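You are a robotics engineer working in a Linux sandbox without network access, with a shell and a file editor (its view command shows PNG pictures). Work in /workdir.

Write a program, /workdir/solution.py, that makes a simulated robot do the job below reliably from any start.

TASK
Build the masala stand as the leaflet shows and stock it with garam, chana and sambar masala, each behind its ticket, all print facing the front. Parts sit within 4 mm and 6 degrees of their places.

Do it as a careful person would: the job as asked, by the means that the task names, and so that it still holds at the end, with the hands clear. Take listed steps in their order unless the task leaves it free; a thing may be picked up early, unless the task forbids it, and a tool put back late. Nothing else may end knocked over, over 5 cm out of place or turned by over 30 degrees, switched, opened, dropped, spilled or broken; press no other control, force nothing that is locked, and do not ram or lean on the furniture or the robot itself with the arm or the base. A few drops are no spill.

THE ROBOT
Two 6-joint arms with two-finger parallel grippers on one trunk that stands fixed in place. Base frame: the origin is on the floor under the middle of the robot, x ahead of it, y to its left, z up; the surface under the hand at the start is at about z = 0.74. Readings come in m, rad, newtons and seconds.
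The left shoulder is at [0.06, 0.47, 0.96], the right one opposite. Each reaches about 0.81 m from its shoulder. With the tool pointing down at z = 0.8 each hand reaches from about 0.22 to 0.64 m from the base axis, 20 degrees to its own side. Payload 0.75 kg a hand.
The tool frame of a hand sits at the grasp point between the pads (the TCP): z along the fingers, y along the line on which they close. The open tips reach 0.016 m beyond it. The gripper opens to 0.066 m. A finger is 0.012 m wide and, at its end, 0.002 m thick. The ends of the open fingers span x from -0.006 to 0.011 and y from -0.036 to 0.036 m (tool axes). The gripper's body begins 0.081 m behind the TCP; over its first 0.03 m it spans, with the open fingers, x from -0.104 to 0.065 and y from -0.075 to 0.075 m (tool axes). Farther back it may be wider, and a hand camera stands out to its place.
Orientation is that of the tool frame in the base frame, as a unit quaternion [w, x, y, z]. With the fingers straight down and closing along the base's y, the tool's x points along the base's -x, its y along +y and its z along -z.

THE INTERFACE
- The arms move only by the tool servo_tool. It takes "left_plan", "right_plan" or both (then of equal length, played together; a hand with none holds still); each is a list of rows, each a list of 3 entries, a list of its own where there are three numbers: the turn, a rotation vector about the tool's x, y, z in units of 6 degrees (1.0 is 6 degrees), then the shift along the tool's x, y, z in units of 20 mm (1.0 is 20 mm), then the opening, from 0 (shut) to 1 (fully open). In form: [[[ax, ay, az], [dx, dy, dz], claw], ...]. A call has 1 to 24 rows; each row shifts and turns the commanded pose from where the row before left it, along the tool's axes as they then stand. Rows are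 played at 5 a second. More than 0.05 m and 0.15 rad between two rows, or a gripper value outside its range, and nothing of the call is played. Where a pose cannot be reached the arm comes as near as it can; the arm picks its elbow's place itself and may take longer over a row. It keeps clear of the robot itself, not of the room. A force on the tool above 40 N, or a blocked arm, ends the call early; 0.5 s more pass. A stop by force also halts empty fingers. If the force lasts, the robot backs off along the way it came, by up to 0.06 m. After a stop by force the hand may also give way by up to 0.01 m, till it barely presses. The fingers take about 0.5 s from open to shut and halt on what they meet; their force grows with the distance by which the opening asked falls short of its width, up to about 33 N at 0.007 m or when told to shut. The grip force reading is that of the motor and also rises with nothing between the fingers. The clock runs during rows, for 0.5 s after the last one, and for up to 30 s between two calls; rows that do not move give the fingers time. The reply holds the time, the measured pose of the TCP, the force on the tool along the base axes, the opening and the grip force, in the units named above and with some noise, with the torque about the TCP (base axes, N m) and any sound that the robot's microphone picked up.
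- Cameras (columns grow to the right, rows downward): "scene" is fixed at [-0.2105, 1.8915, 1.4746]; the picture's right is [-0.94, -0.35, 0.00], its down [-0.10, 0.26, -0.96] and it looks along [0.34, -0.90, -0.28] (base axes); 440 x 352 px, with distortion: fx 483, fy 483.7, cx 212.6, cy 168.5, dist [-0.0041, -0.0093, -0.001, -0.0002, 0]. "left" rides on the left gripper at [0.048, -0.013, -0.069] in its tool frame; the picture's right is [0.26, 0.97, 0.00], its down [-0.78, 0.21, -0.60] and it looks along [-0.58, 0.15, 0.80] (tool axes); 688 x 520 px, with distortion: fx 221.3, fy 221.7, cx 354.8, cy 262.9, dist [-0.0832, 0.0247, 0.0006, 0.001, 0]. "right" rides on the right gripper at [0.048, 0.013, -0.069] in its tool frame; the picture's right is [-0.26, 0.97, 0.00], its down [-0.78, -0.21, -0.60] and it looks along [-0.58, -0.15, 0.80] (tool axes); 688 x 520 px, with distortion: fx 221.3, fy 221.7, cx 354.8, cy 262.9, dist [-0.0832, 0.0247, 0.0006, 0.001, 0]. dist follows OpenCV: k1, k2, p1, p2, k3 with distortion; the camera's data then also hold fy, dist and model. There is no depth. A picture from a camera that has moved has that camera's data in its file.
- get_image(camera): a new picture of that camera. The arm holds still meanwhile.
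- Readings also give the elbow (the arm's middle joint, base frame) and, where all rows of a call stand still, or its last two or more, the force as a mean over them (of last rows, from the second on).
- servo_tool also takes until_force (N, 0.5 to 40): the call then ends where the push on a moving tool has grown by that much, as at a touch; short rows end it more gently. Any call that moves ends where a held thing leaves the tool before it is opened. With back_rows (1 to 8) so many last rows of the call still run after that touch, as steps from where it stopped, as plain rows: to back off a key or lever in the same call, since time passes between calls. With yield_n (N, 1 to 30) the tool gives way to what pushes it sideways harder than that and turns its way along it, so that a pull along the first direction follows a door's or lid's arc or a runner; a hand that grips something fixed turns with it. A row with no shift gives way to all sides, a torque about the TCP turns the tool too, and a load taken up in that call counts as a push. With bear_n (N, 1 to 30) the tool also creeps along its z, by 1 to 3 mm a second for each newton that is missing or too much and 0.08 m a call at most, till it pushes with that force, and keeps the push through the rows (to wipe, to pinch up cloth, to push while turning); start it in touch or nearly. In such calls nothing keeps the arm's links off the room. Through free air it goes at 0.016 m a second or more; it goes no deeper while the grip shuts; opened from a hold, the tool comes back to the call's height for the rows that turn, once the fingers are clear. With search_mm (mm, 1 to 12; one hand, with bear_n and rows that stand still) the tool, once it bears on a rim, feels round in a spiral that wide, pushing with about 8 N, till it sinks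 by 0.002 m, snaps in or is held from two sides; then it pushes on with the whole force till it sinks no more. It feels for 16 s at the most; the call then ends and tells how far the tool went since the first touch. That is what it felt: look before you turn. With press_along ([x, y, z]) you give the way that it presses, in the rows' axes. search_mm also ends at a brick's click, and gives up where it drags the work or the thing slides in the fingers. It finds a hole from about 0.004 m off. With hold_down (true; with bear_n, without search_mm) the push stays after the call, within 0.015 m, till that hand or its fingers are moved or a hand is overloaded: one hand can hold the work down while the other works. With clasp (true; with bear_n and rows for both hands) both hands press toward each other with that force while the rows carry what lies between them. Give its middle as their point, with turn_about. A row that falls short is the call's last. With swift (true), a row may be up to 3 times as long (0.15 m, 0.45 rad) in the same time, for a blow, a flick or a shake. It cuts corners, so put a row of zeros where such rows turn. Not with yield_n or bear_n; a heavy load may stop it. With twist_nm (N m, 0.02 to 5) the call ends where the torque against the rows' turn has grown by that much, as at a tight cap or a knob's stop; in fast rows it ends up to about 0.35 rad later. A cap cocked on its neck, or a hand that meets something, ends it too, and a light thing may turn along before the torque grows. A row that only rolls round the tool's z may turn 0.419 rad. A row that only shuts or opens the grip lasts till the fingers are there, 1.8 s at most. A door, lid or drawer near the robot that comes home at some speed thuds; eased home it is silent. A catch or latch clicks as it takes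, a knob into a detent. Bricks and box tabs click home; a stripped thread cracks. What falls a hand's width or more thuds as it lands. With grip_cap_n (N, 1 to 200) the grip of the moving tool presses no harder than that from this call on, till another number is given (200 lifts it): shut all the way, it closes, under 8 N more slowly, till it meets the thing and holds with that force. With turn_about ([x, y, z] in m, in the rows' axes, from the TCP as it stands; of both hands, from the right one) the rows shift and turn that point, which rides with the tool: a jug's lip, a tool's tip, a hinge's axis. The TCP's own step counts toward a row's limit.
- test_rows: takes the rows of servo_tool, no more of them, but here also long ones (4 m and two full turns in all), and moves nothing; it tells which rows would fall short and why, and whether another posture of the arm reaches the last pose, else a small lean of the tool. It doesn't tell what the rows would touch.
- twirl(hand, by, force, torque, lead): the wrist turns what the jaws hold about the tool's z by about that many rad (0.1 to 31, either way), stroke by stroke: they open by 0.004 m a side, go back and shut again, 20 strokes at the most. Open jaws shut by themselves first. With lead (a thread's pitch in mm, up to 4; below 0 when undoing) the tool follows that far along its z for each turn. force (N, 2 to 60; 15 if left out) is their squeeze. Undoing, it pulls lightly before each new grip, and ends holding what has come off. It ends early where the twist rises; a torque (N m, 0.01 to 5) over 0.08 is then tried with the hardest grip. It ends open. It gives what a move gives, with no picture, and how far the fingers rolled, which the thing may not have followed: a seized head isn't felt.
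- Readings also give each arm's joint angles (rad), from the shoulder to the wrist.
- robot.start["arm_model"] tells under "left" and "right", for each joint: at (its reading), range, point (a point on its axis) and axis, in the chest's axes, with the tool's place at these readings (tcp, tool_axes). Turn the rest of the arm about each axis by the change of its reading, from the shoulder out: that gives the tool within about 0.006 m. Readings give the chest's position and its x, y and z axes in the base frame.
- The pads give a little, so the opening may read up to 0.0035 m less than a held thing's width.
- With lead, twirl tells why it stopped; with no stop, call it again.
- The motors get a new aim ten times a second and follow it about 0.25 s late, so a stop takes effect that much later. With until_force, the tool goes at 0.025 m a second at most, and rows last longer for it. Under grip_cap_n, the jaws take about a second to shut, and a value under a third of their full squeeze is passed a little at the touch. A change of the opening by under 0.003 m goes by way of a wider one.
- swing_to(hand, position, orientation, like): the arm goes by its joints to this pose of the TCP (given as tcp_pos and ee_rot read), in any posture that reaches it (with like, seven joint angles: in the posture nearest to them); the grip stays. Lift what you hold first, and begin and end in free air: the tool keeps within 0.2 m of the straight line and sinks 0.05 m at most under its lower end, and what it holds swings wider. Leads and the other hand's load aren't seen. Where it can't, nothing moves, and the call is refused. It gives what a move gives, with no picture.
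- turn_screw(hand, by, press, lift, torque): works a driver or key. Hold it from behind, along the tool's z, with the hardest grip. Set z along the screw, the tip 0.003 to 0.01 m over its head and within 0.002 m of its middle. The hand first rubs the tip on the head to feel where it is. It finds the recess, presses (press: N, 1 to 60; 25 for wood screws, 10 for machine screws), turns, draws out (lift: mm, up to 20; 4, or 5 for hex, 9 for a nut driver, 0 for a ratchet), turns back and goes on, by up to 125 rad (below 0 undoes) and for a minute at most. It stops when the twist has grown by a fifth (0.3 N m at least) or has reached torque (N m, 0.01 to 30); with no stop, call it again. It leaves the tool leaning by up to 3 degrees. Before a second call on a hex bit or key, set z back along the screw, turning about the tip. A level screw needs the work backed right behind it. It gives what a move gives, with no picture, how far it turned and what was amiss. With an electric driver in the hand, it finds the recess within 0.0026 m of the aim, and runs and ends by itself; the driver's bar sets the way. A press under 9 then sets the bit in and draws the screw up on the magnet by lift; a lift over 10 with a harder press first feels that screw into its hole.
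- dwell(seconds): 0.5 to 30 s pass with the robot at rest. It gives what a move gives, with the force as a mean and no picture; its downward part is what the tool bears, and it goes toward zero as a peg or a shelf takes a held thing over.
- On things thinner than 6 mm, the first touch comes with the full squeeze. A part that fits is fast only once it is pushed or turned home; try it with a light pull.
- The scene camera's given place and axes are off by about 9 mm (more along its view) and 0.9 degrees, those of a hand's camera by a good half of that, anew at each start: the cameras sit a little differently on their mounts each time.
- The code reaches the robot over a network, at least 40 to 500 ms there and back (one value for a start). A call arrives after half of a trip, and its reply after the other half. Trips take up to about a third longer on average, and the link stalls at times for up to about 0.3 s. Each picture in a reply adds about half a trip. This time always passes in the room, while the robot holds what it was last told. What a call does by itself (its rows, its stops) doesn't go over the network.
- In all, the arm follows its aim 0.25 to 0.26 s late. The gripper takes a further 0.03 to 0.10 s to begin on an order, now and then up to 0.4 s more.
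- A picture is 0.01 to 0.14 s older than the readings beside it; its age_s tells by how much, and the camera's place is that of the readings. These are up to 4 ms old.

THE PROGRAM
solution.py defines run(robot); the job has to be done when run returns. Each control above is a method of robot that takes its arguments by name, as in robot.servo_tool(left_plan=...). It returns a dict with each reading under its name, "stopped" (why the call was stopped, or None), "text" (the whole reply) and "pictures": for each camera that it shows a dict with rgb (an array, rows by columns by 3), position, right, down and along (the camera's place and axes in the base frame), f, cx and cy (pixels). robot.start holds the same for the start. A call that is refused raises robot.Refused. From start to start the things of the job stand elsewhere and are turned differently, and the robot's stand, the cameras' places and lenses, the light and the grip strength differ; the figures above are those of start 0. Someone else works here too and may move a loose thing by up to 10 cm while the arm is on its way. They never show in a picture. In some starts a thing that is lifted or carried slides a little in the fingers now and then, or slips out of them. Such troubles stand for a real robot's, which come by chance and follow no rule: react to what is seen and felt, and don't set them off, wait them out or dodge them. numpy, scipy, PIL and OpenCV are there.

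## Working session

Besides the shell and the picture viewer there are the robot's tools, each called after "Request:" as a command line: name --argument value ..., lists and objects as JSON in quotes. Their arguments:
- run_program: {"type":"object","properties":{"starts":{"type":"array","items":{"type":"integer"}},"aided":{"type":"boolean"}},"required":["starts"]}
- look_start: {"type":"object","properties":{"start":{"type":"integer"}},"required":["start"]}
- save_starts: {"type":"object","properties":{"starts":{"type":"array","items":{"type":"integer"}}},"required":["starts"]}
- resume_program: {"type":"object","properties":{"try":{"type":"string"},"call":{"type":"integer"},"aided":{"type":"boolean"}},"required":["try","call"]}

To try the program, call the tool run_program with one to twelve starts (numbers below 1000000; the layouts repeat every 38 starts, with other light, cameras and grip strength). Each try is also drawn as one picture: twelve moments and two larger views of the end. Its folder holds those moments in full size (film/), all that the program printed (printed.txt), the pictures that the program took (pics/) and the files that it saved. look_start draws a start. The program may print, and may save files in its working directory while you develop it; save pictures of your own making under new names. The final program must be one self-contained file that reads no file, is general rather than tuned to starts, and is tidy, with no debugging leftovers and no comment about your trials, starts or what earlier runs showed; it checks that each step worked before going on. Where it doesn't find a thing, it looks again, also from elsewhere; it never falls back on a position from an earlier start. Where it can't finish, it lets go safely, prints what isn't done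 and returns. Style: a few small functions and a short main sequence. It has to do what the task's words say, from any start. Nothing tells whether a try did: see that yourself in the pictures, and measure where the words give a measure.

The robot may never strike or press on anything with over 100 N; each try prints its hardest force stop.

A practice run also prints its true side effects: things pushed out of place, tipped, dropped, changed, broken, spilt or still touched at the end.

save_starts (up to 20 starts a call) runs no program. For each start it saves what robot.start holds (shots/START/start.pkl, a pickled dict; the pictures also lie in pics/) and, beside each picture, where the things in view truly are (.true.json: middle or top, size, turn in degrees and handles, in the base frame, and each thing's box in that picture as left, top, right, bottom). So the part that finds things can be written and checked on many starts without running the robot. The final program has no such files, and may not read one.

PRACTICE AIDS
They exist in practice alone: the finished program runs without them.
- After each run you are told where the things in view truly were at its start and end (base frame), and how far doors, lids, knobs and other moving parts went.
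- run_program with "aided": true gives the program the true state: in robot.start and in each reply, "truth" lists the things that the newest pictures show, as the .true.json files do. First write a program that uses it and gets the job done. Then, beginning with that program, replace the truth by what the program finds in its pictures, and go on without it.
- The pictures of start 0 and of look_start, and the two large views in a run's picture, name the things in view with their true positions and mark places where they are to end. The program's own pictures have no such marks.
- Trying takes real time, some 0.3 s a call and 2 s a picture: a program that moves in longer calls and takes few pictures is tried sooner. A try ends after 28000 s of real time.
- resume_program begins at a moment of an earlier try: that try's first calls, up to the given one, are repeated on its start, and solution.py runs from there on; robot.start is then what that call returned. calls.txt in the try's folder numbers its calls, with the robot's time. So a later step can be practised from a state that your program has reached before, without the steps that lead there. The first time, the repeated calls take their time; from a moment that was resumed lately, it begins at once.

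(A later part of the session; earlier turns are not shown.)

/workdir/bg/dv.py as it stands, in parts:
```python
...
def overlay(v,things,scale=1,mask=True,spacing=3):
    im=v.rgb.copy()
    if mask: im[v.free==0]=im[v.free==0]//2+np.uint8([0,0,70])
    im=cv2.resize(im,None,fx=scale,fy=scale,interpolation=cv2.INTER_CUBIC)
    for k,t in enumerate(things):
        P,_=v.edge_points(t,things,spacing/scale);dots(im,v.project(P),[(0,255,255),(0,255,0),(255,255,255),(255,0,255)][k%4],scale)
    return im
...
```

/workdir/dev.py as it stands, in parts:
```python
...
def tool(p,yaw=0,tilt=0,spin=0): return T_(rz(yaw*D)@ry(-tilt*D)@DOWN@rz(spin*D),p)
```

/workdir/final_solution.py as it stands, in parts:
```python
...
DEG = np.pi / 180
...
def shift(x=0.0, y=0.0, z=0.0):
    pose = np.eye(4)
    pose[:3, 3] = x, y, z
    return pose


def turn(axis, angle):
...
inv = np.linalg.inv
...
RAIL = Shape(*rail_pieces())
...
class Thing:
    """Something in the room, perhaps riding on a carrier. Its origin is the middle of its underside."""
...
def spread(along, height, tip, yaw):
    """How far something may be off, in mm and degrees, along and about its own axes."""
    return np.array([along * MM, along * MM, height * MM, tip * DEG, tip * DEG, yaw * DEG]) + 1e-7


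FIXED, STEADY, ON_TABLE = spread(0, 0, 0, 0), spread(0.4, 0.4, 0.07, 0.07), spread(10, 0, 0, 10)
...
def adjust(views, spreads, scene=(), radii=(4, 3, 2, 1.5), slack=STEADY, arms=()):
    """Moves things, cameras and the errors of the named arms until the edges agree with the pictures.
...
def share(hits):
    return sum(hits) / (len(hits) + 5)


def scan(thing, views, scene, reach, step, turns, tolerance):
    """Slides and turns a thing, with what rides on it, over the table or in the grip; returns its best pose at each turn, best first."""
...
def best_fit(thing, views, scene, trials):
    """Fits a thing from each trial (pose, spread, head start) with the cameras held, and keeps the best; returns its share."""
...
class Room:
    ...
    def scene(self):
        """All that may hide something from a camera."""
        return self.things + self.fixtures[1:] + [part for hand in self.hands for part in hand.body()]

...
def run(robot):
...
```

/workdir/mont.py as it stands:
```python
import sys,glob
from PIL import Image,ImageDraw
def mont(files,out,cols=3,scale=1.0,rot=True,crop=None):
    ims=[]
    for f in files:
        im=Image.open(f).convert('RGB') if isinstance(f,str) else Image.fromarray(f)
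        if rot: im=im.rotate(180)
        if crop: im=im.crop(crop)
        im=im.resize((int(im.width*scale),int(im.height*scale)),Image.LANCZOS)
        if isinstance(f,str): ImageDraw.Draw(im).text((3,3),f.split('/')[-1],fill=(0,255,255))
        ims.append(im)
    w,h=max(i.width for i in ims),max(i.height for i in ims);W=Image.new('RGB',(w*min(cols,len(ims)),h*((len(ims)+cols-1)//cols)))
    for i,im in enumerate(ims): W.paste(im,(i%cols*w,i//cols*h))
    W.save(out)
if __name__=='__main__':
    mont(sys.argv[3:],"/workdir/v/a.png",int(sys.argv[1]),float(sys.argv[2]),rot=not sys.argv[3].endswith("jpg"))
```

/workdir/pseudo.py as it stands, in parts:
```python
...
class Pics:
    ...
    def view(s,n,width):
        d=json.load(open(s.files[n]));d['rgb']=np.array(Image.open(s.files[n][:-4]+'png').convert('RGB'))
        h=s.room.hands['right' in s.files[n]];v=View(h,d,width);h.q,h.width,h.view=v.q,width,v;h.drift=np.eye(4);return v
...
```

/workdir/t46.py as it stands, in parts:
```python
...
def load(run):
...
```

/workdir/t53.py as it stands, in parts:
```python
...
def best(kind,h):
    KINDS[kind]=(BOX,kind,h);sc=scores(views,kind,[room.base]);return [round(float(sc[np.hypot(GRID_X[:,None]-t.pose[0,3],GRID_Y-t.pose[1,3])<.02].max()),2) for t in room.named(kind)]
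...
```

```bash
cd /workdir; cat src/f_find.py; cat replay.py; cat t84.py t86.py; ls runs | tail -15
```

```text
# ---------------------------------------------------------------- finding things

CELL = 0.003
GRID_X, GRID_Y = np.arange(0.12, 1.0, CELL), np.arange(-0.87, 0.87, CELL)
# For each kind: its shape, its colour, and the height at which a cut through it shows that colour from all sides.
KINDS = {"base": (BASE, "maroon", 0.05), "sign": (SIGN, "maroon", 0.07), "rail": (RAIL, "cream", 0.02),
         "divider rack": (DIVIDER_RACK, "wood", 0.022), "ticket rack": (TICKET_RACK, "wood", 0.02),
         "post rack": (POST_RACK, "wood", 0.04), **{colour: (BOX, colour, 0.11) for colour in (*LANES, "other")}}
RACKED = {"divider rack": ("divider", DIVIDER, [planar(x * MM, 0, 90 * DEG, 0.006) for x in (-54, -18, 18, 54)]),
          "ticket rack": ("ticket", TICKET, [shift(0, y * MM, 0.006) for y in (-40, 0, 40)]),
          "post rack": ("post", POST, [shift(0, y * MM, 0.006) for y in (-25, 25)])}
# Points that are printed on a thing's front, points to compare them with, and a weighing of their colours that passes a bar where there is print.
PRINTS = {BOX: (block(range(-30, 31, 6), [-19], (100, 103, 106)), block((-30, -27, 27, 30), [-19], (56, 60, 64, 68)), (2, 0, 3), -0.3),
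          TICKET: (block(range(-12, 13, 3), [-2], (20, 24, 28)), block((-26, -23, 23, 26), [-2], (20, 25, 30)), (0, 0, 12), 1),
          SIGN: (block(range(-120, 121, 20), [-12], (15, 55)), block(range(-120, 121, 20), [0], [70]), (0, 4, -4), 1.1)}


def on_chart(points):
    """Where points lie on a map of the table, as column and row."""
    return (points[..., 1::-1] - (GRID_Y[0], GRID_X[0])) / CELL


def votes(views, colour, height, scene=()):
    """A map of the level at this height: the share of the views in which each cell has the colour."""
    cells = np.stack(np.meshgrid(GRID_X, GRID_Y, [TABLE + height], indexing="ij"), -1)[:, :, 0]
    yes, seen = np.zeros((2, *cells.shape[:2]), np.float32)
    for view in views:
        rays = cells - view.camera[:3, 3]
        steep = (-rays[..., 2] / np.linalg.norm(rays, axis=2) - 0.35).clip(0)
        pixels = view.project(cells)
        weight = steep * view.shows(pixels)
        yes += weight * sample(view.coloured(colour), pixels)
        seen += weight
    for thing in scene:
        if thing.pose[2, 3] + thing.shape.high[2] > TABLE + height - 0.03:
            outline = on_chart(apply(thing.pose, thing.shape.corners))
            cv2.fillConvexPoly(yes, cv2.convexHull(outline.round().astype(np.int32)), 0)
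    return yes / (seen + 0.03)


def candidates(views, kind, scene, count):
    """Poses at which a patch of the kind's colour and size lies, likeliest first."""
    shape, colour, height = KINDS[kind]
    chart = cv2.morphologyEx(votes(views, colour, height, scene), cv2.MORPH_CLOSE, np.ones((7, 7) if kind in RACKED else (5, 5)))
    half = shape.high[:2]
    line = np.arange(-(size := int((np.hypot(*half) + 0.012) / CELL)), size + 1) * CELL
    score = way = np.zeros_like(chart)
    for angle in np.arange(0, 180, 3 if half[0] > 0.1 else 6) * DEG:
        local = np.stack(np.meshgrid(line, line, indexing="ij"), -1) @ turn(2, angle)[:2, :2]
        outside = (np.abs(local) - half).max(2)
        inner, ring = outside < 0, (outside > 0.003) & (outside < 0.012)
        match = cv2.filter2D(chart, -1, np.float32(inner / inner.sum() - 0.6 * ring / ring.sum()))
        score, way = np.maximum(score, match), np.where(match > score, angle, way)
    for _ in range(count):
        i, j = np.unravel_index(score.argmax(), score.shape)
        if score[i, j] < 0.15:
            return
        yield planar(GRID_X[i], GRID_Y[j], way[i, j])
        score[np.hypot(GRID_X[:, None] - GRID_X[i], GRID_Y - GRID_Y[j]) < 0.035] = 0


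def pin_down(thing, views, scene, reach, turns):
    """Settles a thing, with what rides on it, from a rough pose; returns how well it fits the pictures."""
    views = sorted(views, key=lambda view: -len(view.edge_points(thing, [])[0]))[:5]
    thing.put(scan(thing, views, scene, reach, 0.0015, np.array(turns) * DEG, 4)[0], thing.carrier)
    hits = adjust(views, dict.fromkeys(thing.group(scene), FIXED) | {thing: ON_TABLE}, scene, (3, 2, 2, 1.5))
    return np.mean([share(hit) for member, hit in hits.items() if member is thing or len(hit) > 25])


def tint(thing, views, scene, colour):
    """How much of the rim of a thing's top shows this colour."""
    points = apply(thing.pose, block((-0.8, -0.4, 0, 0.4, 0.8), (-0.7, 0.7), (1,)) / MM * thing.shape.high)
    hits = [sample(view.coloured(colour), view.project(points))[view.visible(points, scene)] for view in views]
    return np.concatenate(hits + [[0]]).mean()


def confirm(thing, views, scene, wide):
    """Settles a thing near its rough pose; returns how well it fits, or 0 unless the pictures and the other things bear it out."""
    reach, sway = (0.033, 33) if wide else (0.012, 6)
    turns = [a + b for a in ((0, 180) if thing.shape is DIVIDER_RACK else (0,)) for b in range(-sway, sway + 1, 3)]
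    fit = pin_down(thing, views, scene, reach, turns)
    others = [other for other in scene if not other.rides(thing)]
    overlaps = Obstacles(others).gap([(thing.shape, thing.pose)]) < -0.002
    repeats = any(np.linalg.norm((other.pose - thing.pose)[:3, 3]) < 0.015 for other in others)
    return fit * (fit > 0.6 and not overlaps and not repeats and tint(thing, views, scene, KINDS[thing.name][1]) > 0.15)


def discover(views, kind, scene, wanted, wide):
    """Adds to the scene up to so many things of a kind that the views show."""
    for pose in candidates(views, kind, scene, wanted + (5 if wide else 2)):
        group = [Thing(kind, KINDS[kind][0], pose)]
        if kind in RACKED:
            name, shape, seats = RACKED[kind]
            group += [Thing(name, shape, seat, group[0]) for seat in seats]
        if confirm(group[0], views, scene + group, wide):
            scene += group
            wanted -= 1
            if not wanted:
                return


def relocate(thing, views, scene):
    """Finds a thing that has been moved over the table, taking it to be turned as little as can be."""
    old = thing.pose
    found = [pose for pose in candidates(views, thing.name, [other for other in scene if not other.rides(thing)], 4)
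             if np.linalg.norm(pose[:2, 3] - old[:2, 3]) < 0.25]
    for wide in (False, True):
        fits = [(0, old)]
        for pose in [old] + found:
            thing.local = pose @ turn(2, np.pi * (pose[:3, 0] @ old[:3, 0] < 0))
            fits.append((confirm(thing, views, scene, wide), thing.local))
        fit, thing.local = max(fits, key=lambda option: option[0])
        if fit:
            return True
    return False


def faces(thing, views, scene):
    """For each sight of a broad face: how plainly it shows (below zero for the back), and its colours where print would be and beside."""
    marked, plain = PRINTS[thing.shape][:2]
    for view, side in itertools.product(views, (1, -1)):
        pose = thing.pose @ turn(2, (1 - side) * np.pi / 2)
        ray = view.camera[:3, 3] - apply(pose, marked.mean(0))
        if -ray @ pose[:3, 1] > 0.15 * np.linalg.norm(ray):
            groups = [points[view.visible(points, scene)] for points in (apply(pose, marked), apply(pose, plain))]
            if min(map(len, groups)) > 3:
                colours = [sample(view.rgb, view.project(points)).mean(0) / view.arm.white for points in groups]
                yield -side * ray @ pose[:3, 1] / (ray @ ray), *[colour / colour.max() for colour in colours]


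def facing(thing, views, scene):
    """Above zero as far as the views show print on the thing's front, below as far as on its back."""
    change, bar = PRINTS[thing.shape][2:]
    return sum(weight * np.clip((marked - plain) @ change - bar, -1, 1) for weight, marked, plain in faces(thing, views, scene))


def centre_sign(sign, views, scene):
    """Slides the sign along its length till its print ends where the yellow does; edges alone mistake the print's frame for its end."""
    line, slides, weights = np.arange(-14, 14, 0.25), [0], [0.05]
    for view, end, z in itertools.product(views, (1, -1), (15, 25, 35, 45, 55)):
        points = apply(sign.pose, block(end * (152 + line), [-12], [z]))
        if view.visible(points, scene).all():
            pixels = view.project(points)
            falls = np.correlate(sample(view.rgb, pixels) / view.arm.white @ (0, 1, -1), np.repeat((1, -1), 12) / 12)
            slides.append(end * line[falls.argmax() + 12] * MM)
            weights.append((falls.max() > 0.1) * (falls.max() * np.linalg.norm(pixels[-1] - pixels[0]) / np.ptp(line)) ** 2)
    sign.local = sign.local @ shift(x=np.average(slides, weights=weights))


def greenness(thing, views, scene):
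    red, green, _ = sum(abs(weight) * plain for weight, _, plain in faces(thing, views, scene))
    return green / red


def find_table(views, scene):
    corners = np.concatenate([apply(thing.pose, thing.shape.corners) for thing in scene])
    table = Thing("table", TABLE_TOP, planar(corners[:, 0].min() + 0.32, (corners[:, 1].min() + corners[:, 1].max()) / 2, 0))
    table.local = scan(table, views, scene, 0.12, 0.004, np.arange(-2, 3) * DEG, 5)[0]
    adjust(views, {table: ON_TABLE}, scene, (6, 4, 3, 2))
    return table


"""pictures and readings of a logged run, by call number"""
import sys,glob,json,os,re,pickle; sys.path.insert(0,'/workdir')
from core import *
import core,devrun
from PIL import Image
class Log:
    def __init__(s,run):
        s.run=run;s.L=pickle.load(open(f'/workdir/runs/{run}/calls.pkl','rb'));s.text=open(f'/workdir/runs/{run}/printed.txt').read().split('\n')
        files=[f for f in sorted(glob.glob(f'/workdir/runs/{run}/pics/*.json'),key=lambda f:int(os.path.basename(f).split('_')[0])) if 'true' not in f and '/000_' not in f]
        s.files=dict(zip([i for i,l in enumerate(s.L) if l[0]=='get_image'],files))
    def pic(s,n):
        d=json.load(open(s.files[n]));d['rgb']=np.array(Image.open(s.files[n][:-4]+'png').convert('RGB'));return d
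    def room(s,k):
        class U(pickle.Unpickler):
            def persistent_load(s,k): return getattr(core,k)
        r=U(open(f'/workdir/runs/{s.run}/k{k}.pkl','rb')).load()
        return r[0] if isinstance(r,tuple) else r['room'] if isinstance(r,dict) else r
    def set(s,room,n):
        j=max(i for i in range(n+1) if s.L[i][0]!='get_image')
        for h in room.hands: h.read(s.L[j][2])
    def view(s,room,n):
        h=room.hands[s.L[n][1]['camera']=='right'];j=max(i for i in range(n+1) if s.L[i][0]!='get_image');h.read(s.L[j][2])
        v=View(h,s.pic(n),h.width);h.q,v.drift=v.q,h.drift;v.place();h.view=v;return v
    def truth(s,n): return next(r['truth'] for _,_,r in s.L[n::-1] if r.get('truth'))
    def gauge(s):
        """true -> own frame"""
        k=min(int(os.path.basename(f)[1:-4]) for f in glob.glob(f'/workdir/runs/{s.run}/k*.pkl'));room=s.room(k)
        P=np.array([t['centre'][:2] for t in s.L[0][2]['truth']]);A=np.array([t.pose[:2,3] for t in room.things]);D=np.linalg.norm(P[:,None]-A,axis=2);Q=A[D.argmin(1)];P,Q=P[D.min(1)<.015],Q[D.min(1)<.015]
        p,q=P-P.mean(0),Q-Q.mean(0);a=np.arctan2((p[:,0]*q[:,1]-p[:,1]*q[:,0]).sum(),(p*q).sum())
        return planar(*Q.mean(0),a,0)@shift(*-P.mean(0))
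from replay import *
import time
def show(p): return f'{p.cost:.1f} '+' '.join(f"{h.name[0]}({(g@PAD)[0,3]*1e3:.0f},{(g@PAD)[2,3]*1e3:.0f},{np.degrees(np.arccos(-g[2,2].clip(-1,1))):.0f}{'E' if abs(g[1,2])>.5 else ''})" for h,g in p.chain)+' '+' '.join(t.name for t in p.blockers)
class U(pickle.Unpickler):
    def persistent_load(s,k): return getattr(core,k)
for f in sorted(glob.glob('runs/03[56]_*/printed.txt')):
    k=next(l.split()[0] for l in open(f) if '==== rail' in l);was=next(l for l in open(f) if l.split()[:2]==[k,'plan'])
    room=U(open(f[:-11]+f'k{k}.pkl','rb')).load();rail=room.named('rail')[0];seat=room.steps[1][0]
    t=time.time();a=show(plan(room,rail,seat.stations(room,rail),room.loose()));t=time.time()-t
    rail.put(rail.pose@shift(*RAIL.middle)@turn(0,np.pi)@shift(*-RAIL.middle),None)
    print(f[5:17],was.strip()[4:],'|',a,f'{t:.1f}s','| flipped',show(plan(room,rail,seat.stations(room,rail),room.loose())))
from pseudo import *
import dv
P=Pics('038_start285');room=P.room;base=room.base;base.local=planar(.366,.084,-92*DEG)
for seat in room.steps[0]+room.steps[1]:
    seat.part=Thing(seat.name,seat.shape,seat.local,base);room.things.append(seat.part)
seat=room.steps[2][2];t=Thing(seat.name,TICKET,seat.local,base)
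ims=[]
for ns,ws in(((463,464),(.066,.016)),((510,511),(.066,.016))):
    room.things=[x for x in room.things if x is not t]
    views=[P.view(n,w) for n,w in zip(ns,ws)];print([round(P.lock(v),2) for v in views])
    hits=align(room,views,{room.steps[1][0].part:spread(.5,0,0,.2)},room.things);print({k.name:round(share(v),2) for k,v in hits.items()})
    room.things.append(t);goal=seat.goal(base,base.pose@seat.local)
    for nm,pose,fr in [('goal',goal,spread(1.5,0,0,1)),('tip',goal,spread(1.5,0,3,1)),('loose',goal,LOOSE)]+[(f'cock{a}',goal@shift(z=.006)@turn(1,a*DEG),f) for a in(11.5,-11.5) for f in (spread(1.5,0,0,1),spread(1.5,1,2,1))]:
        f=best_fit(t,views,room.scene(),[(pose,fr,0)]);h=[len(v.edge_points(t,room.scene())[0]) for v in views]
        print(nm,round(f,2),h,devrun.fmt(to_vector(inv(goal)@t.pose)))
    t.put(goal,base)
    for v in views:
        c=v.project(apply(goal,[(0,0,.02)]))[0].astype(int);im=dv.overlay(v,[t],1,False,3)
        ims.append(cv2.resize(im[max(c[1]-60,0):c[1]+60,max(c[0]-60,0):c[0]+60][::-1,::-1,::-1],(480,480),interpolation=cv2.INTER_CUBIC))
cv2.imwrite('v/a.png',np.hstack(ims))
036_start258
036_start259
036_start260
036_start262
037_start239
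038_start263
038_start265
038_start268
038_start269
038_start273
038_start274
038_start277
038_start285
038_start291
038_start299
```

```bash
cd /workdir; sed -n 355,410p runs/038_start277/calls.txt | cut -c1-150; cat runs/038_start277/printed.txt; ls runs/038_start277; cat src/b_shapes.py | head -140
```

```text
355 829.1 s servo_tool
356 829.4 s get_image
357 829.8 s get_image
358 831.9 s servo_tool
359 833.9 s servo_tool
360 834.2 s get_image
361 834.6 s get_image
362 836.7 s servo_tool
363 842.6 s servo_tool
364 848.2 s servo_tool
365 851.0 s servo_tool
366 851.2 s get_image
367 853.6 s servo_tool
368 855.3 s servo_tool
369 861.0 s servo_tool
370 866.6 s servo_tool
371 868.2 s servo_tool
372 868.4 s get_image
373 870.6 s servo_tool
374 872.1 s servo_tool
375 873.9 s servo_tool
376 874.2 s get_image
377 876.2 s servo_tool
378 878.5 s servo_tool
379 885.1 s servo_tool
380 887.7 s servo_tool
381 893.3 s servo_tool
382 897.3 s servo_tool
383 897.6 s get_image
384 899.6 s servo_tool
385 905.3 s servo_tool
386 907.6 s servo_tool
387 908.9 s servo_tool
388 909.2 s get_image
389 911.3 s servo_tool
390 911.6 s get_image
391 912.9 s servo_tool
392 913.2 s get_image
393 914.7 s servo_tool
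394 916.3 s servo_tool
395 917.9 s servo_tool
396 919.3 s servo_tool
397 921.3 s servo_tool
398 927.7 s servo_tool
399 933.2 s servo_tool
400 938.5 s servo_tool
401 944.2 s servo_tool
402 947.6 s servo_tool
403 947.9 s get_image
404 948.3 s get_image
405 954.0 s servo_tool
406 955.4 s servo_tool
407 955.7 s get_image
408 956.1 s get_image
409 958.7 s servo_tool
410 961.1 s servo_tool
Stopped because the rail does not go in. Not in place: rail, garam ticket, chana ticket, sambar ticket, garam, chana, sambar, garam, chana, sambar, garam, chana, sambar, post, post, sign.
calls.txt
film
film.png
pics
printed.txt
solution.py
# ---------------------------------------------------------------- shapes

class Shape:
    """A solid made of convex pieces."""

    def __init__(self, *pieces):
        self.pieces = pieces
        self.corners = np.concatenate(pieces)
        self.low, self.high = self.corners.min(0), self.corners.max(0)
        self.planes = [np.unique(ConvexHull(piece).equations.round(6) + 0.0, axis=0) for piece in pieces]
        most = max(map(len, self.planes))
        self.faces = np.array([np.resize(planes, (most, 4)) for planes in self.planes], np.float32)

    @property
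    def middle(self):
        return (self.low + self.high) / 2

    def edges(self):
        """Points along the outer edges, and the way that the edge runs at each."""
        points, ways = [], []
        for k, (piece, planes) in enumerate(zip(self.pieces, self.planes)):
            on = np.abs(piece @ planes[:, :3].T + planes[:, 3]) < 0.01 * MM
            for i, j in zip(*np.nonzero(np.triu(on.astype(int) @ on.T >= 2, 1))):
                way = piece[j] - piece[i]
                count = int(np.linalg.norm(way) / EDGE_STEP) + 1
                along = piece[i] + np.outer((np.arange(count) + 0.5) / count, way)
                along = along[(np.delete(self.gaps(along), k, axis=1) > 0.1 * MM).all(1)]
                points += list(along)
                ways += [way / np.linalg.norm(way)] * len(along)
        return np.array(points), np.array(ways)

    def gaps(self, points):
        """How far each point lies outside each piece."""
        return (self.faces[..., :3] @ points.T + self.faces[..., 3:]).max(1).T

    def hides(self, eye, points):
        """Which of the points the solid hides from the eye."""
        if not len(points) or (np.maximum(eye, points.max(0)) < self.low).any() or (np.minimum(eye, points.min(0)) > self.high).any():
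            return np.zeros(len(points), bool)
        rays = (points - eye).astype(np.float32)
        outside = (self.faces @ np.append(eye, 1).astype(np.float32))[..., None] + 1e-5
        rate = self.faces[..., :3] @ rays.T + 1e-12
        meet = -outside / rate
        enter = np.where(rate < 0, meet, 0).max(1).clip(0)
        leave = np.where(rate > 0, meet, 1).min(1)
        return (enter < np.minimum(leave, 1 - 0.4 * MM / np.linalg.norm(rays, axis=1))).any(0)


def span(shape, grasp):
    """How wide a part is between the pads."""
    return (shape.high - shape.low)[np.abs(grasp[:3, 1]).argmax()]


def block(xs, ys, zs):
    """The corners of a block, from its extents in mm."""
    return np.array(list(itertools.product(xs, ys, zs)), float) * MM


def brick(width, depth, height, x=0, y=0, z=0):
    return block((x - width / 2, x + width / 2), (y - depth / 2, y + depth / 2), (z, z + height))


def prism(ys, *outline):
    """The corners of a plate, from its outline in x and z, in mm."""
    return np.array([(x, y, z) for x, z in outline for y in ys]) * MM


def base_pieces():
    """The stepped base: x to the right as seen from its front, y to its back."""
    rims = [(-90, -31, 30), (-31, 27, 55), (27, 97.6, 80)]
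    trays = [(-90, -76, 30), (-76, -31, 22), (-31, -18, 55), (-18, 27, 47), (27, 40, 80), (40, 84, 72), (84, 97.6, 80)]
    slots = [(-90, -85, 30), (-85, 87, 12), (87, 97.6, 80)]
    cuts = [-160] + [x + side for x in SLOTS for side in (-3.4, 3.4)] + [160]
    profiles = [rims] + [slots, trays] * 3 + [slots, rims]
    pieces = [block(xs, (y0, y1), (0, top)) for xs, steps in zip(zip(cuts, cuts[1:]), profiles) for y0, y1, top in steps]
    pieces += [block(xs, (97.6, 112.4), (0, 80)) for xs in ((-160, -122.4), (-107.6, 107.6), (122.4, 160))]
    return pieces + [block((-160, 160), (112.4, 122), (0, 80)), block((-160, 160), (-122, -90), (0, 16))]


def rail_pieces():
    cuts = [-156] + [x + side for x in LANES.values() for side in (-30.8, 30.8)] + [156]
    bars = [block((-156, 156), ys, (0, 20)) for ys in ((-12, -2.5), (2.5, 12))]
    return bars + [block(xs, (-2.5, 2.5), (0, top)) for xs, top in zip(zip(cuts, cuts[1:]), itertools.cycle((20, 8)))]


EDGE_STEP = 2.5 * MM
SLOTS = (-138, -46, 46, 138)
LANES = {"garam": -92, "chana": 0, "sambar": 92}
BASE = Shape(*base_pieces())
DIVIDER = Shape(prism((-3, 3), (-85, 0), (85, 0), (85, 112), (59, 112), (-75, 60), (-85, 50)))
RAIL = Shape(*rail_pieces())
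TICKET = Shape(brick(60, 4, 42))
BOX = Shape(brick(80, 38, 110))
POST = Shape(np.r_[brick(14, 14, 180, z=2.5), brick(9, 9, 185)])
SIGN = Shape(brick(306, 24, 70))
DIVIDER_RACK, TICKET_RACK, POST_RACK = Shape(brick(140, 190, 22)), Shape(brick(85, 110, 20)), Shape(brick(55, 100, 40))
TABLE_TOP = Shape(brick(680, 1250, 1, z=-1))
DECK = Shape(brick(400, 1220, 70, x=-20, z=30), *[brick(200, 200, 140, x=60, y=y, z=100) for y in (-470, 470)])
LEAFLET = Shape(prism((-210, 210), (0, 0), (111, 275), (150, 0)))


class Thing:
    """Something in the room, perhaps riding on a carrier. Its origin is the middle of its underside."""

    def __init__(self, name, shape, pose, carrier=None):
        self.name, self.shape, self.carrier, self.local = name, shape, carrier, pose
        self.homes = []

    @property
    def pose(self):
        return self.carrier.pose @ self.local if self.carrier else self.local

    @property
    def pivot(self):
        """The frame in which it would slide and turn: that of the pads if a hand holds it, else a level one."""
        return self.grasp @ PAD if isinstance(self.carrier, Arm) else inv(self.pose) @ shift(*self.pose[:3, 3])

    def put(self, pose, carrier):
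        self.carrier, self.local = carrier, inv(carrier.pose) @ pose if carrier else pose

    @property
    def grasp(self):
        """While it is held: the tool's pose on it."""
        return inv(self.local)

    @property
    def lowest(self):
        return self.carrier.lowest if isinstance(self.carrier, Thing) else self

    def rides(self, other):
        return self is other or isinstance(self.carrier, Thing) and self.carrier.rides(other)

    def group(self, things):
        """Itself and those of the things that ride on it."""
        return [self] + [other for other in things if other.rides(self) and other is not self]
```

```bash
cd /workdir; export OMP_NUM_THREADS=1; python - <<'E'
from pseudo import *
import subprocess
P=Pics('038_start277')
fs=[P.files[n][:-4]+'png' for n in (366,372,376,383,388,390,392,403,404)]
print(fs)
subprocess.run(['python','mont.py','3','0.9']+fs)
E
cat dv.py | head -40; ls shots | head -3; python - <<'E'
import json,glob
f=glob.glob('/workdir/shots/11/pics/*scene.true.json')
print(f)
if f:
    for t in json.load(open(f[0])): print(t if isinstance(t,str) else {k:t[k] for k in list(t)[:5]})
E
```

```text
['/workdir/runs/038_start277/pics/414_left.png', '/workdir/runs/038_start277/pics/420_left.png', '/workdir/runs/038_start277/pics/424_left.png', '/workdir/runs/038_start277/pics/432_left.png', '/workdir/runs/038_start277/pics/437_right.png', '/workdir/runs/038_start277/pics/439_right.png', '/workdir/runs/038_start277/pics/441_right.png', '/workdir/runs/038_start277/pics/453_left.png', '/workdir/runs/038_start277/pics/454_right.png']
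from core import *
import pickle,glob,time,re
from mont import mont
np.set_printoptions(precision=1,suppress=True,linewidth=200)
def shots(run,s):
    L=pickle.load(open(f'/workdir/runs/{run:03d}_start{s}/log.pkl','rb'));out=[];truth={}
    for e in L:
        for t in (e['r'].get('truth') or []): truth.setdefault((t['name'],tuple(np.round(t['centre'],2))),t)
        if e['kind']=='pic': out.append((e['h'],e['r']['pictures'][e['h']],r[e['h']+'_grip_width']))
        else: r=e['r']
    return out,list(truth.values())
def tpose(t): return planar(t['centre'][0],t['centre'][1],t['yaw']*DEG,t['foot_top_z'][0])
def dots(im,uv,c,scale=1,r=12):
    for u in uv: cv2.circle(im,tuple(np.round(((u+.5)*scale-.5)*16).clip(-1e5,1e5).astype(int)),r,c,-1,cv2.LINE_AA,4)
def overlay(v,things,scale=1,mask=True,spacing=3):
    im=v.rgb.copy()
    if mask: im[v.free==0]=im[v.free==0]//2+np.uint8([0,0,70])
    im=cv2.resize(im,None,fx=scale,fy=scale,interpolation=cv2.INTER_CUBIC)
    for k,t in enumerate(things):
        P,_=v.edge_points(t,things,spacing/scale);dots(im,v.project(P),[(0,255,255),(0,255,0),(255,255,255),(255,0,255)][k%4],scale)
    return im
def calibrated(run,s,verbose=False):
  S,truth=shots(run,s)
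  base=Thing('base',BASE,tpose([t for t in truth if 'base' in t['name']][0]));T0=base.pose.copy();arms=[];good=[];allv=[];walls=[]
  for h,side in (('left',1),('right',-1)):
    a=Arm(h,side);arms.append(a);W=[View(a,p,w) for hh,p,w in [x for x in S if x[0]==h][:2]];a.mount,g=fit_mount(a,W);walls.append(W)
    V=[View(a,p,w) for hh,p,w in S if hh==h][2:];allv+=V
    for v in V:
        sh,P=lock_on(base,v,[d*DEG for d in (-8,-4,0,4,8)])
        if sh>.75:
            v.slack=to_vector(inv(v.camera)@base.pose@inv(P)@v.camera);v.place();good.append(v)
  r=adjust(good,{base:np.array([1e-4,1e-4,1e-7,1e-7,1e-7,.005])},arms=arms,radii=(3,3,2,2,1.5,1.5))
  for v in allv: v.place();v.__dict__.pop('edge_distance',None)
  return arms,allv,base,truth,walls
def surveyed(s):
    d=pickle.load(open(sorted(glob.glob(f'/workdir/runs/*_start{s}/survey.pkl'))[-1],'rb'))
    for h in d['room'].hands: h.__dict__.setdefault('way',np.zeros(6))
    return d
COL=dict(garam=(255,60,60),chana=(255,220,0),sambar=(0,220,0),other=(150,100,255),base=(200,110,110),sign=(255,160,0),rail=(255,255,200))
def chart(things,title='',k=330,extra=(),table=None):
0
1
10
['/workdir/shots/11/pics/000_scene.true.json']
time_s
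things
```

View /workdir/v/a.png

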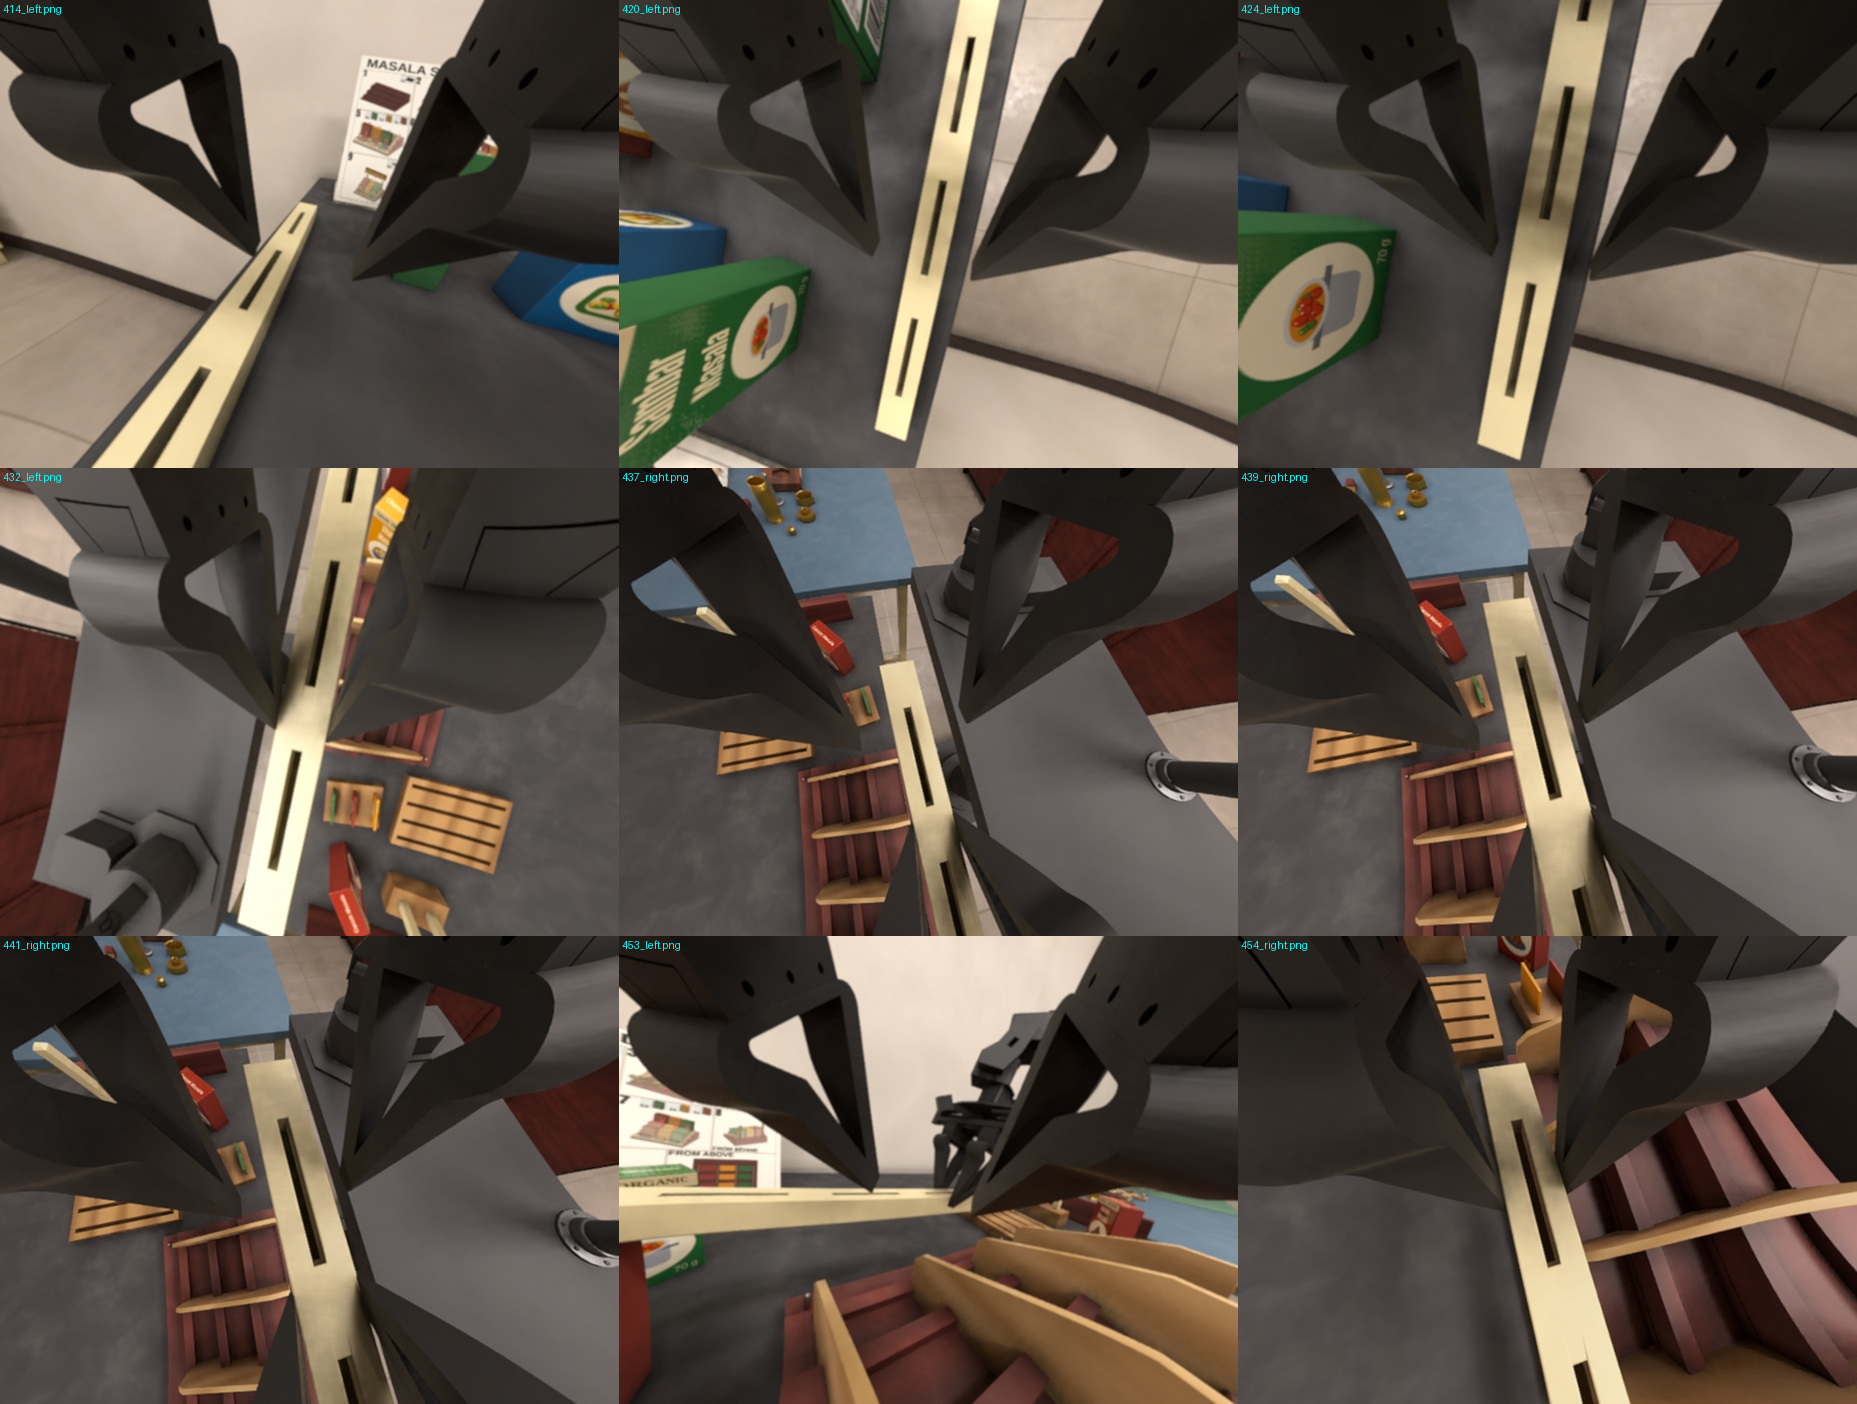

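```bash
cd /workdir; export OMP_NUM_THREADS=1; cat > t87.py <<'E'
from pseudo import *
import dv,time
P=Pics('038_start277');room=P.room
ims=[]
for n,w,d in ((372,.048,.06),(376,.048,0),(383,.023,0),(388,.048,.06),(392,.048,0),(404,.023,0)):
    v=P.view(n,w);h=v.arm;tool=h.pose;best=(0,)
    # rail under the fingers, lengthwise along tool x
    r=Thing('rail',RAIL,np.eye(4))
    for x in np.arange(-.14,.141,.02):
      for tilt in (-10,0,10):
        r.local=tool@shift(x,0,d+.012)@turn(1,tilt*DEG)@turn(0,np.pi)
        r.local=scan(r,[v],[r],.012,.003,np.arange(-6,7,3)*DEG,6)[0]
        hits=adjust([v],{r:spread(10,10,5,5)},[r],(8,6,4,3,2,1.5),FIXED)[r]
        if share(hits)>best[0]: best=(share(hits),r.local,x)
    true=best[1];out=[]
    for dx in (0,-.092,.092):
        out.append(round(best_fit(r,[v],[r],[(true@shift(x=dx),spread(3,0,0,1),0)]),2))
    r.local=true
    print(n,round(best[0],2),(inv(true)@tool)[:3,3].round(3),out)
    ims.append(dv.overlay(v,[r],1,False,3)[:,:,::-1])
cv2.imwrite('v/a.png',np.vstack([np.hstack(ims[:3]),np.hstack(ims[3:])]))
E
time python t87.py 2>&1 | tail -12
```

```text
372 0.75 [-0.1  0.   0.1] [np.float64(0.75), np.float64(0.76), np.float64(0.57)]
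376 0.53 [0. 0. 0.] [np.float64(0.52), np.float64(0.55), np.float64(0.52)]
383 0.57 [0. 0. 0.] [np.float64(0.56), np.float64(0.54), np.float64(0.56)]
388 0.67 [-0.1 -0.   0.1] [np.float64(0.77), np.float64(0.59), np.float64(0.59)]
392 0.75 [ 0.1 -0.   0. ] [np.float64(0.75), np.float64(0.43), np.float64(0.75)]
404 0.7 [0.1 0.  0. ] [np.float64(0.71), np.float64(0.38), np.float64(0.7)]
real	0m5.378s
user	0m5.261s
sys	0m0.128s
```

View /workdir/v/a.png

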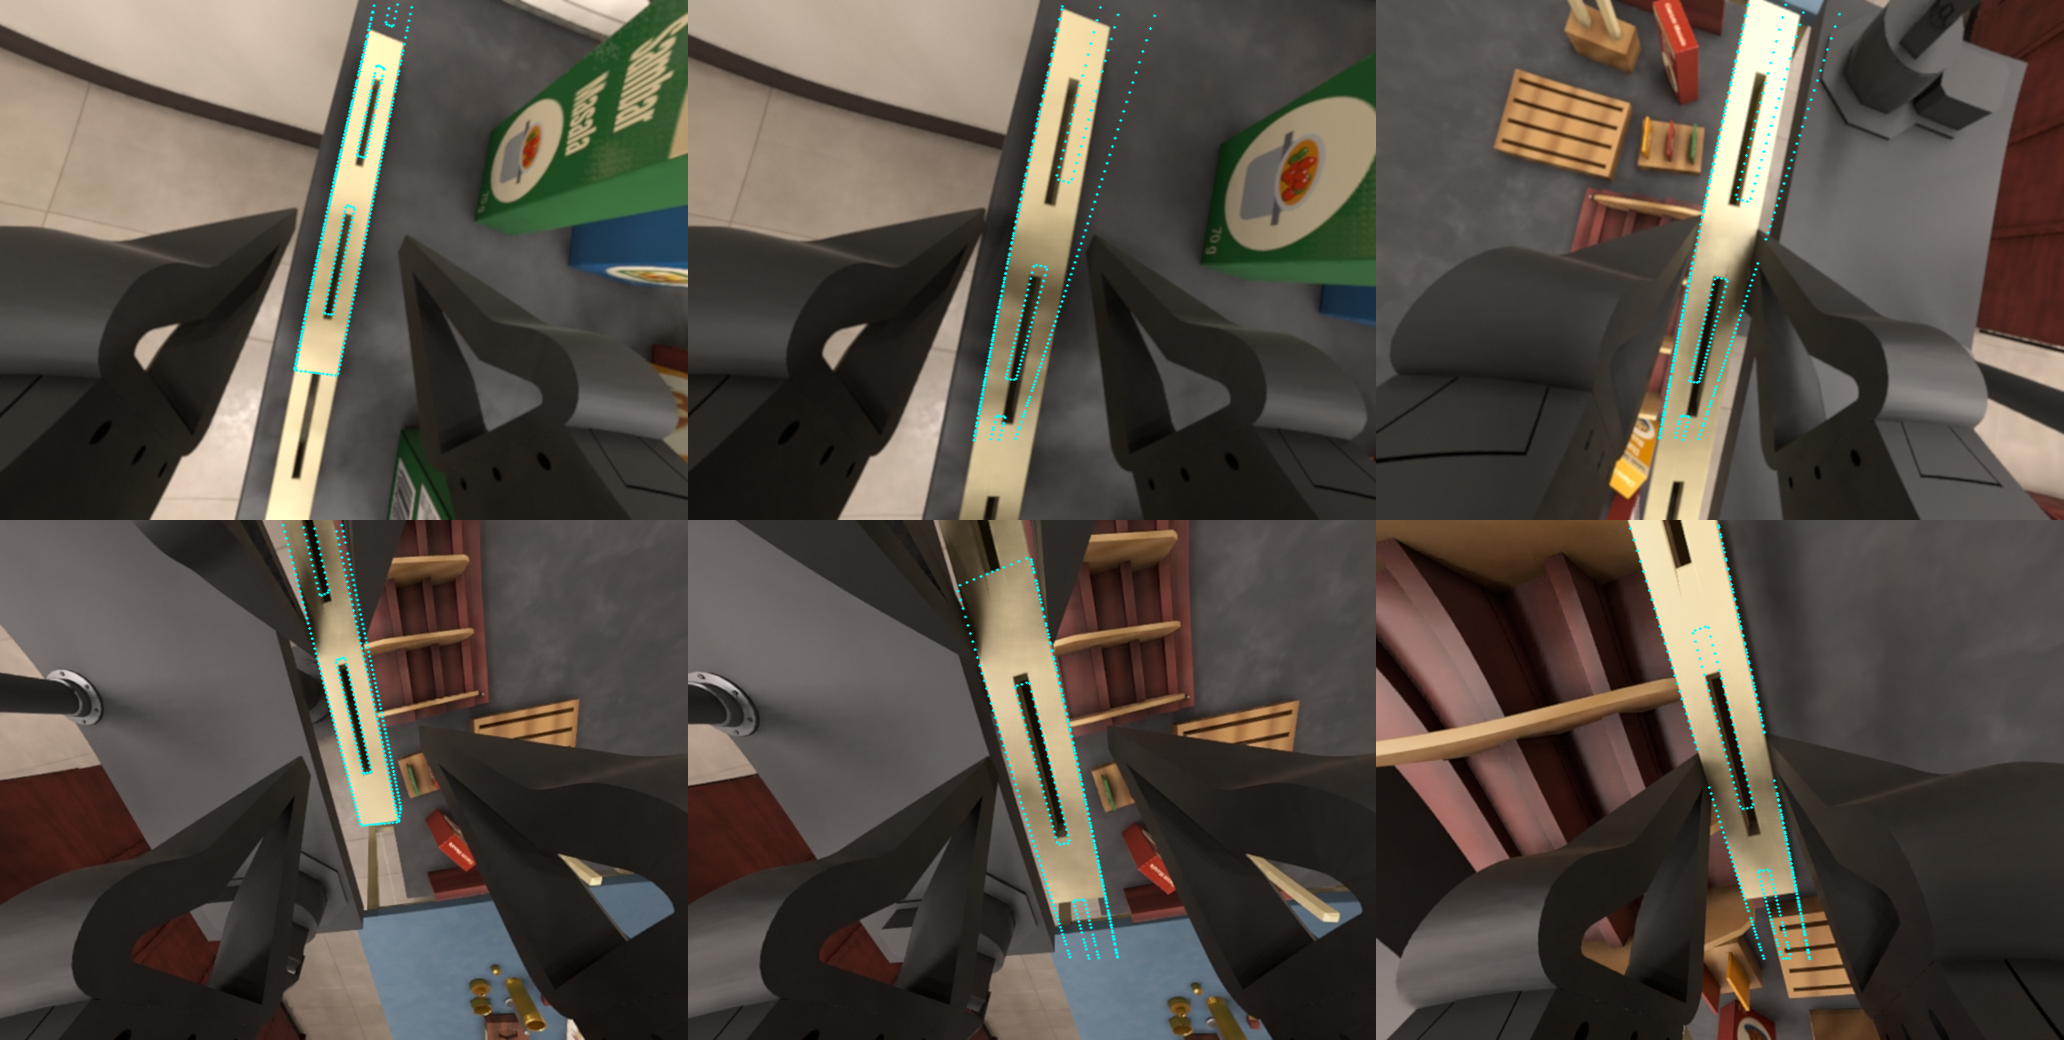

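```bash
cd /workdir; grep -B1 -A4 "has shifted" runs/0[23]?_*/printed.txt | grep -E "place |shifted|relocated" | cut -c1-170 | head -70; echo; grep -h " place " runs/03[3-6]_*/printed.txt | wc -l;  grep -h " place " runs/03[3-6]_*/printed.txt | head -3
```

```text
runs/028_start8/printed.txt- 93 place rail 0.76 -5.6 -13.2 0.0 | 0.0 0.0 -0.5 
runs/028_start8/printed.txt: 93 TROUBLE the rail has shifted || 
runs/028_start8/printed.txt- 96 place rail 0.78 -0.1 -1.0 0.0 | -0.0 0.0 0.2 
runs/028_start8/printed.txt-129 place base 0.49 -27.5 0.2 0.0 | -0.0 0.0 0.1 
runs/028_start8/printed.txt:129 TROUBLE the base has shifted || 
runs/028_start8/printed.txt-133 place base 0.84 -6.7 0.5 0.0 | -0.0 -0.0 -0.0 
runs/030_start77/printed.txt-339 place base 0.49 -11.3 20.9 0.0 | -0.0 -0.0 3.6 r:w5.3 F-3,-5,-0
runs/030_start77/printed.txt:339 TROUBLE the base has shifted || 
runs/030_start89/printed.txt-211 place divider 0.66 15.3 3.1 0.0 | 1.8 -0.6 1.7 
runs/030_start89/printed.txt:211 TROUBLE the divider rack has shifted || 
runs/030_start89/printed.txt-216 place divider 0.41 -1.0 23.7 -0.8 | -1.3 0.2 -2.4 
runs/032_start169/printed.txt-1313 place sign 0.94 10.7 -3.4 0.0 | 0.0 0.0 0.1 
runs/032_start169/printed.txt:1313 TROUBLE the sign has shifted || 
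runs/032_start169/printed.txt-1317 place sign 0.95 1.5 -0.9 0.0 | 0.0 0.0 0.2 
runs/032_start169/printed.txt-1321 place sign 0.89 -10.4 3.0 0.0 | -0.0 -0.0 0.0 
runs/032_start169/printed.txt:1321 TROUBLE the sign has shifted || 
runs/032_start169/printed.txt-1325 place sign 0.96 5.7 -2.3 0.0 | -0.0 0.0 -0.0 
runs/032_start177/printed.txt-588 place sambar ticket 0.64 -2.5 -8.2 -0.0 | 1.3 -0.1 -1.0 
runs/032_start177/printed.txt:588 TROUBLE the ticket rack has shifted || 
runs/032_start177/printed.txt-591 place sambar ticket 0.80 -0.7 0.9 -0.0 | -0.8 -0.1 0.1 
runs/032_start180/printed.txt- 96 place rail 0.73 -16.4 8.3 0.0 | -0.0 -0.0 0.1 
runs/032_start180/printed.txt: 96 TROUBLE the rail has shifted || 
runs/032_start180/printed.txt-100 place rail 0.63 -0.5 -0.9 0.0 | 0.0 -0.0 -0.0 
runs/035_start205/printed.txt-1032 place sign 0.79 9.5 -0.9 0.0 | 0.0 -0.0 0.2 
runs/035_start205/printed.txt:1032 TROUBLE the sign has shifted || 
runs/035_start205/printed.txt-1036 place sign 0.89 9.2 -0.9 0.0 | 0.0 -0.0 -0.2 
runs/035_start205/printed.txt:1036 TROUBLE the sign has shifted || 
runs/035_start205/printed.txt-1040 place sign 0.87 4.8 -0.1 0.0 | 0.0 -0.0 -0.1 
runs/035_start216/printed.txt-1099 place post 0.89 0.9 8.1 -0.0 | 0.1 -0.0 -5.8 
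runs/035_start216/printed.txt:1099 TROUBLE the post rack has shifted || 
runs/035_start216/printed.txt-1102 place post 0.89 1.6 8.1 -0.0 | 0.1 0.0 -5.0 
runs/035_start216/printed.txt:1102 TROUBLE the post rack has shifted || 
runs/035_start216/printed.txt-1107 place post 0.91 0.0 -15.4 0.0 | 0.2 0.7 11.1 
runs/035_start216/printed.txt:1107 TROUBLE the post rack has shifted || 
runs/035_start216/printed.txt-1111 place post 0.91 0.3 9.3 -0.1 | 0.1 -0.5 -6.8 
runs/035_start216/printed.txt:1111 TROUBLE the post rack has shifted || 
runs/035_start216/printed.txt-1114 place post 0.91 2.2 6.7 -0.0 | 0.1 -0.2 -4.2 
runs/035_start216/printed.txt-1118 place post 0.92 -1.4 -16.5 0.1 | 0.2 -0.1 11.6 
runs/035_start216/printed.txt:1118 TROUBLE the post rack has shifted || 
runs/035_start216/printed.txt-1122 place post 0.87 1.5 5.9 -0.1 | 0.1 -0.1 -4.9 
runs/035_start216/printed.txt-1157 place sign 0.93 -8.0 -2.3 0.0 | -0.0 -0.0 0.6 
runs/035_start216/printed.txt:1157 TROUBLE the sign has shifted || 
runs/035_start216/printed.txt-1160 place sign 0.93 -4.1 -0.9 0.0 | 0.0 -0.0 -0.1 

1638
 69 place sign 0.80 -1.3 0.0 -0.0 | 0.0 0.0 -0.0 
 73 place sign 0.90 -0.5 -0.1 -0.0 | 0.0 0.0 -0.1 
 88 place rail 0.98 -0.8 0.1 0.0 | -0.0 0.0 -0.0 
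```

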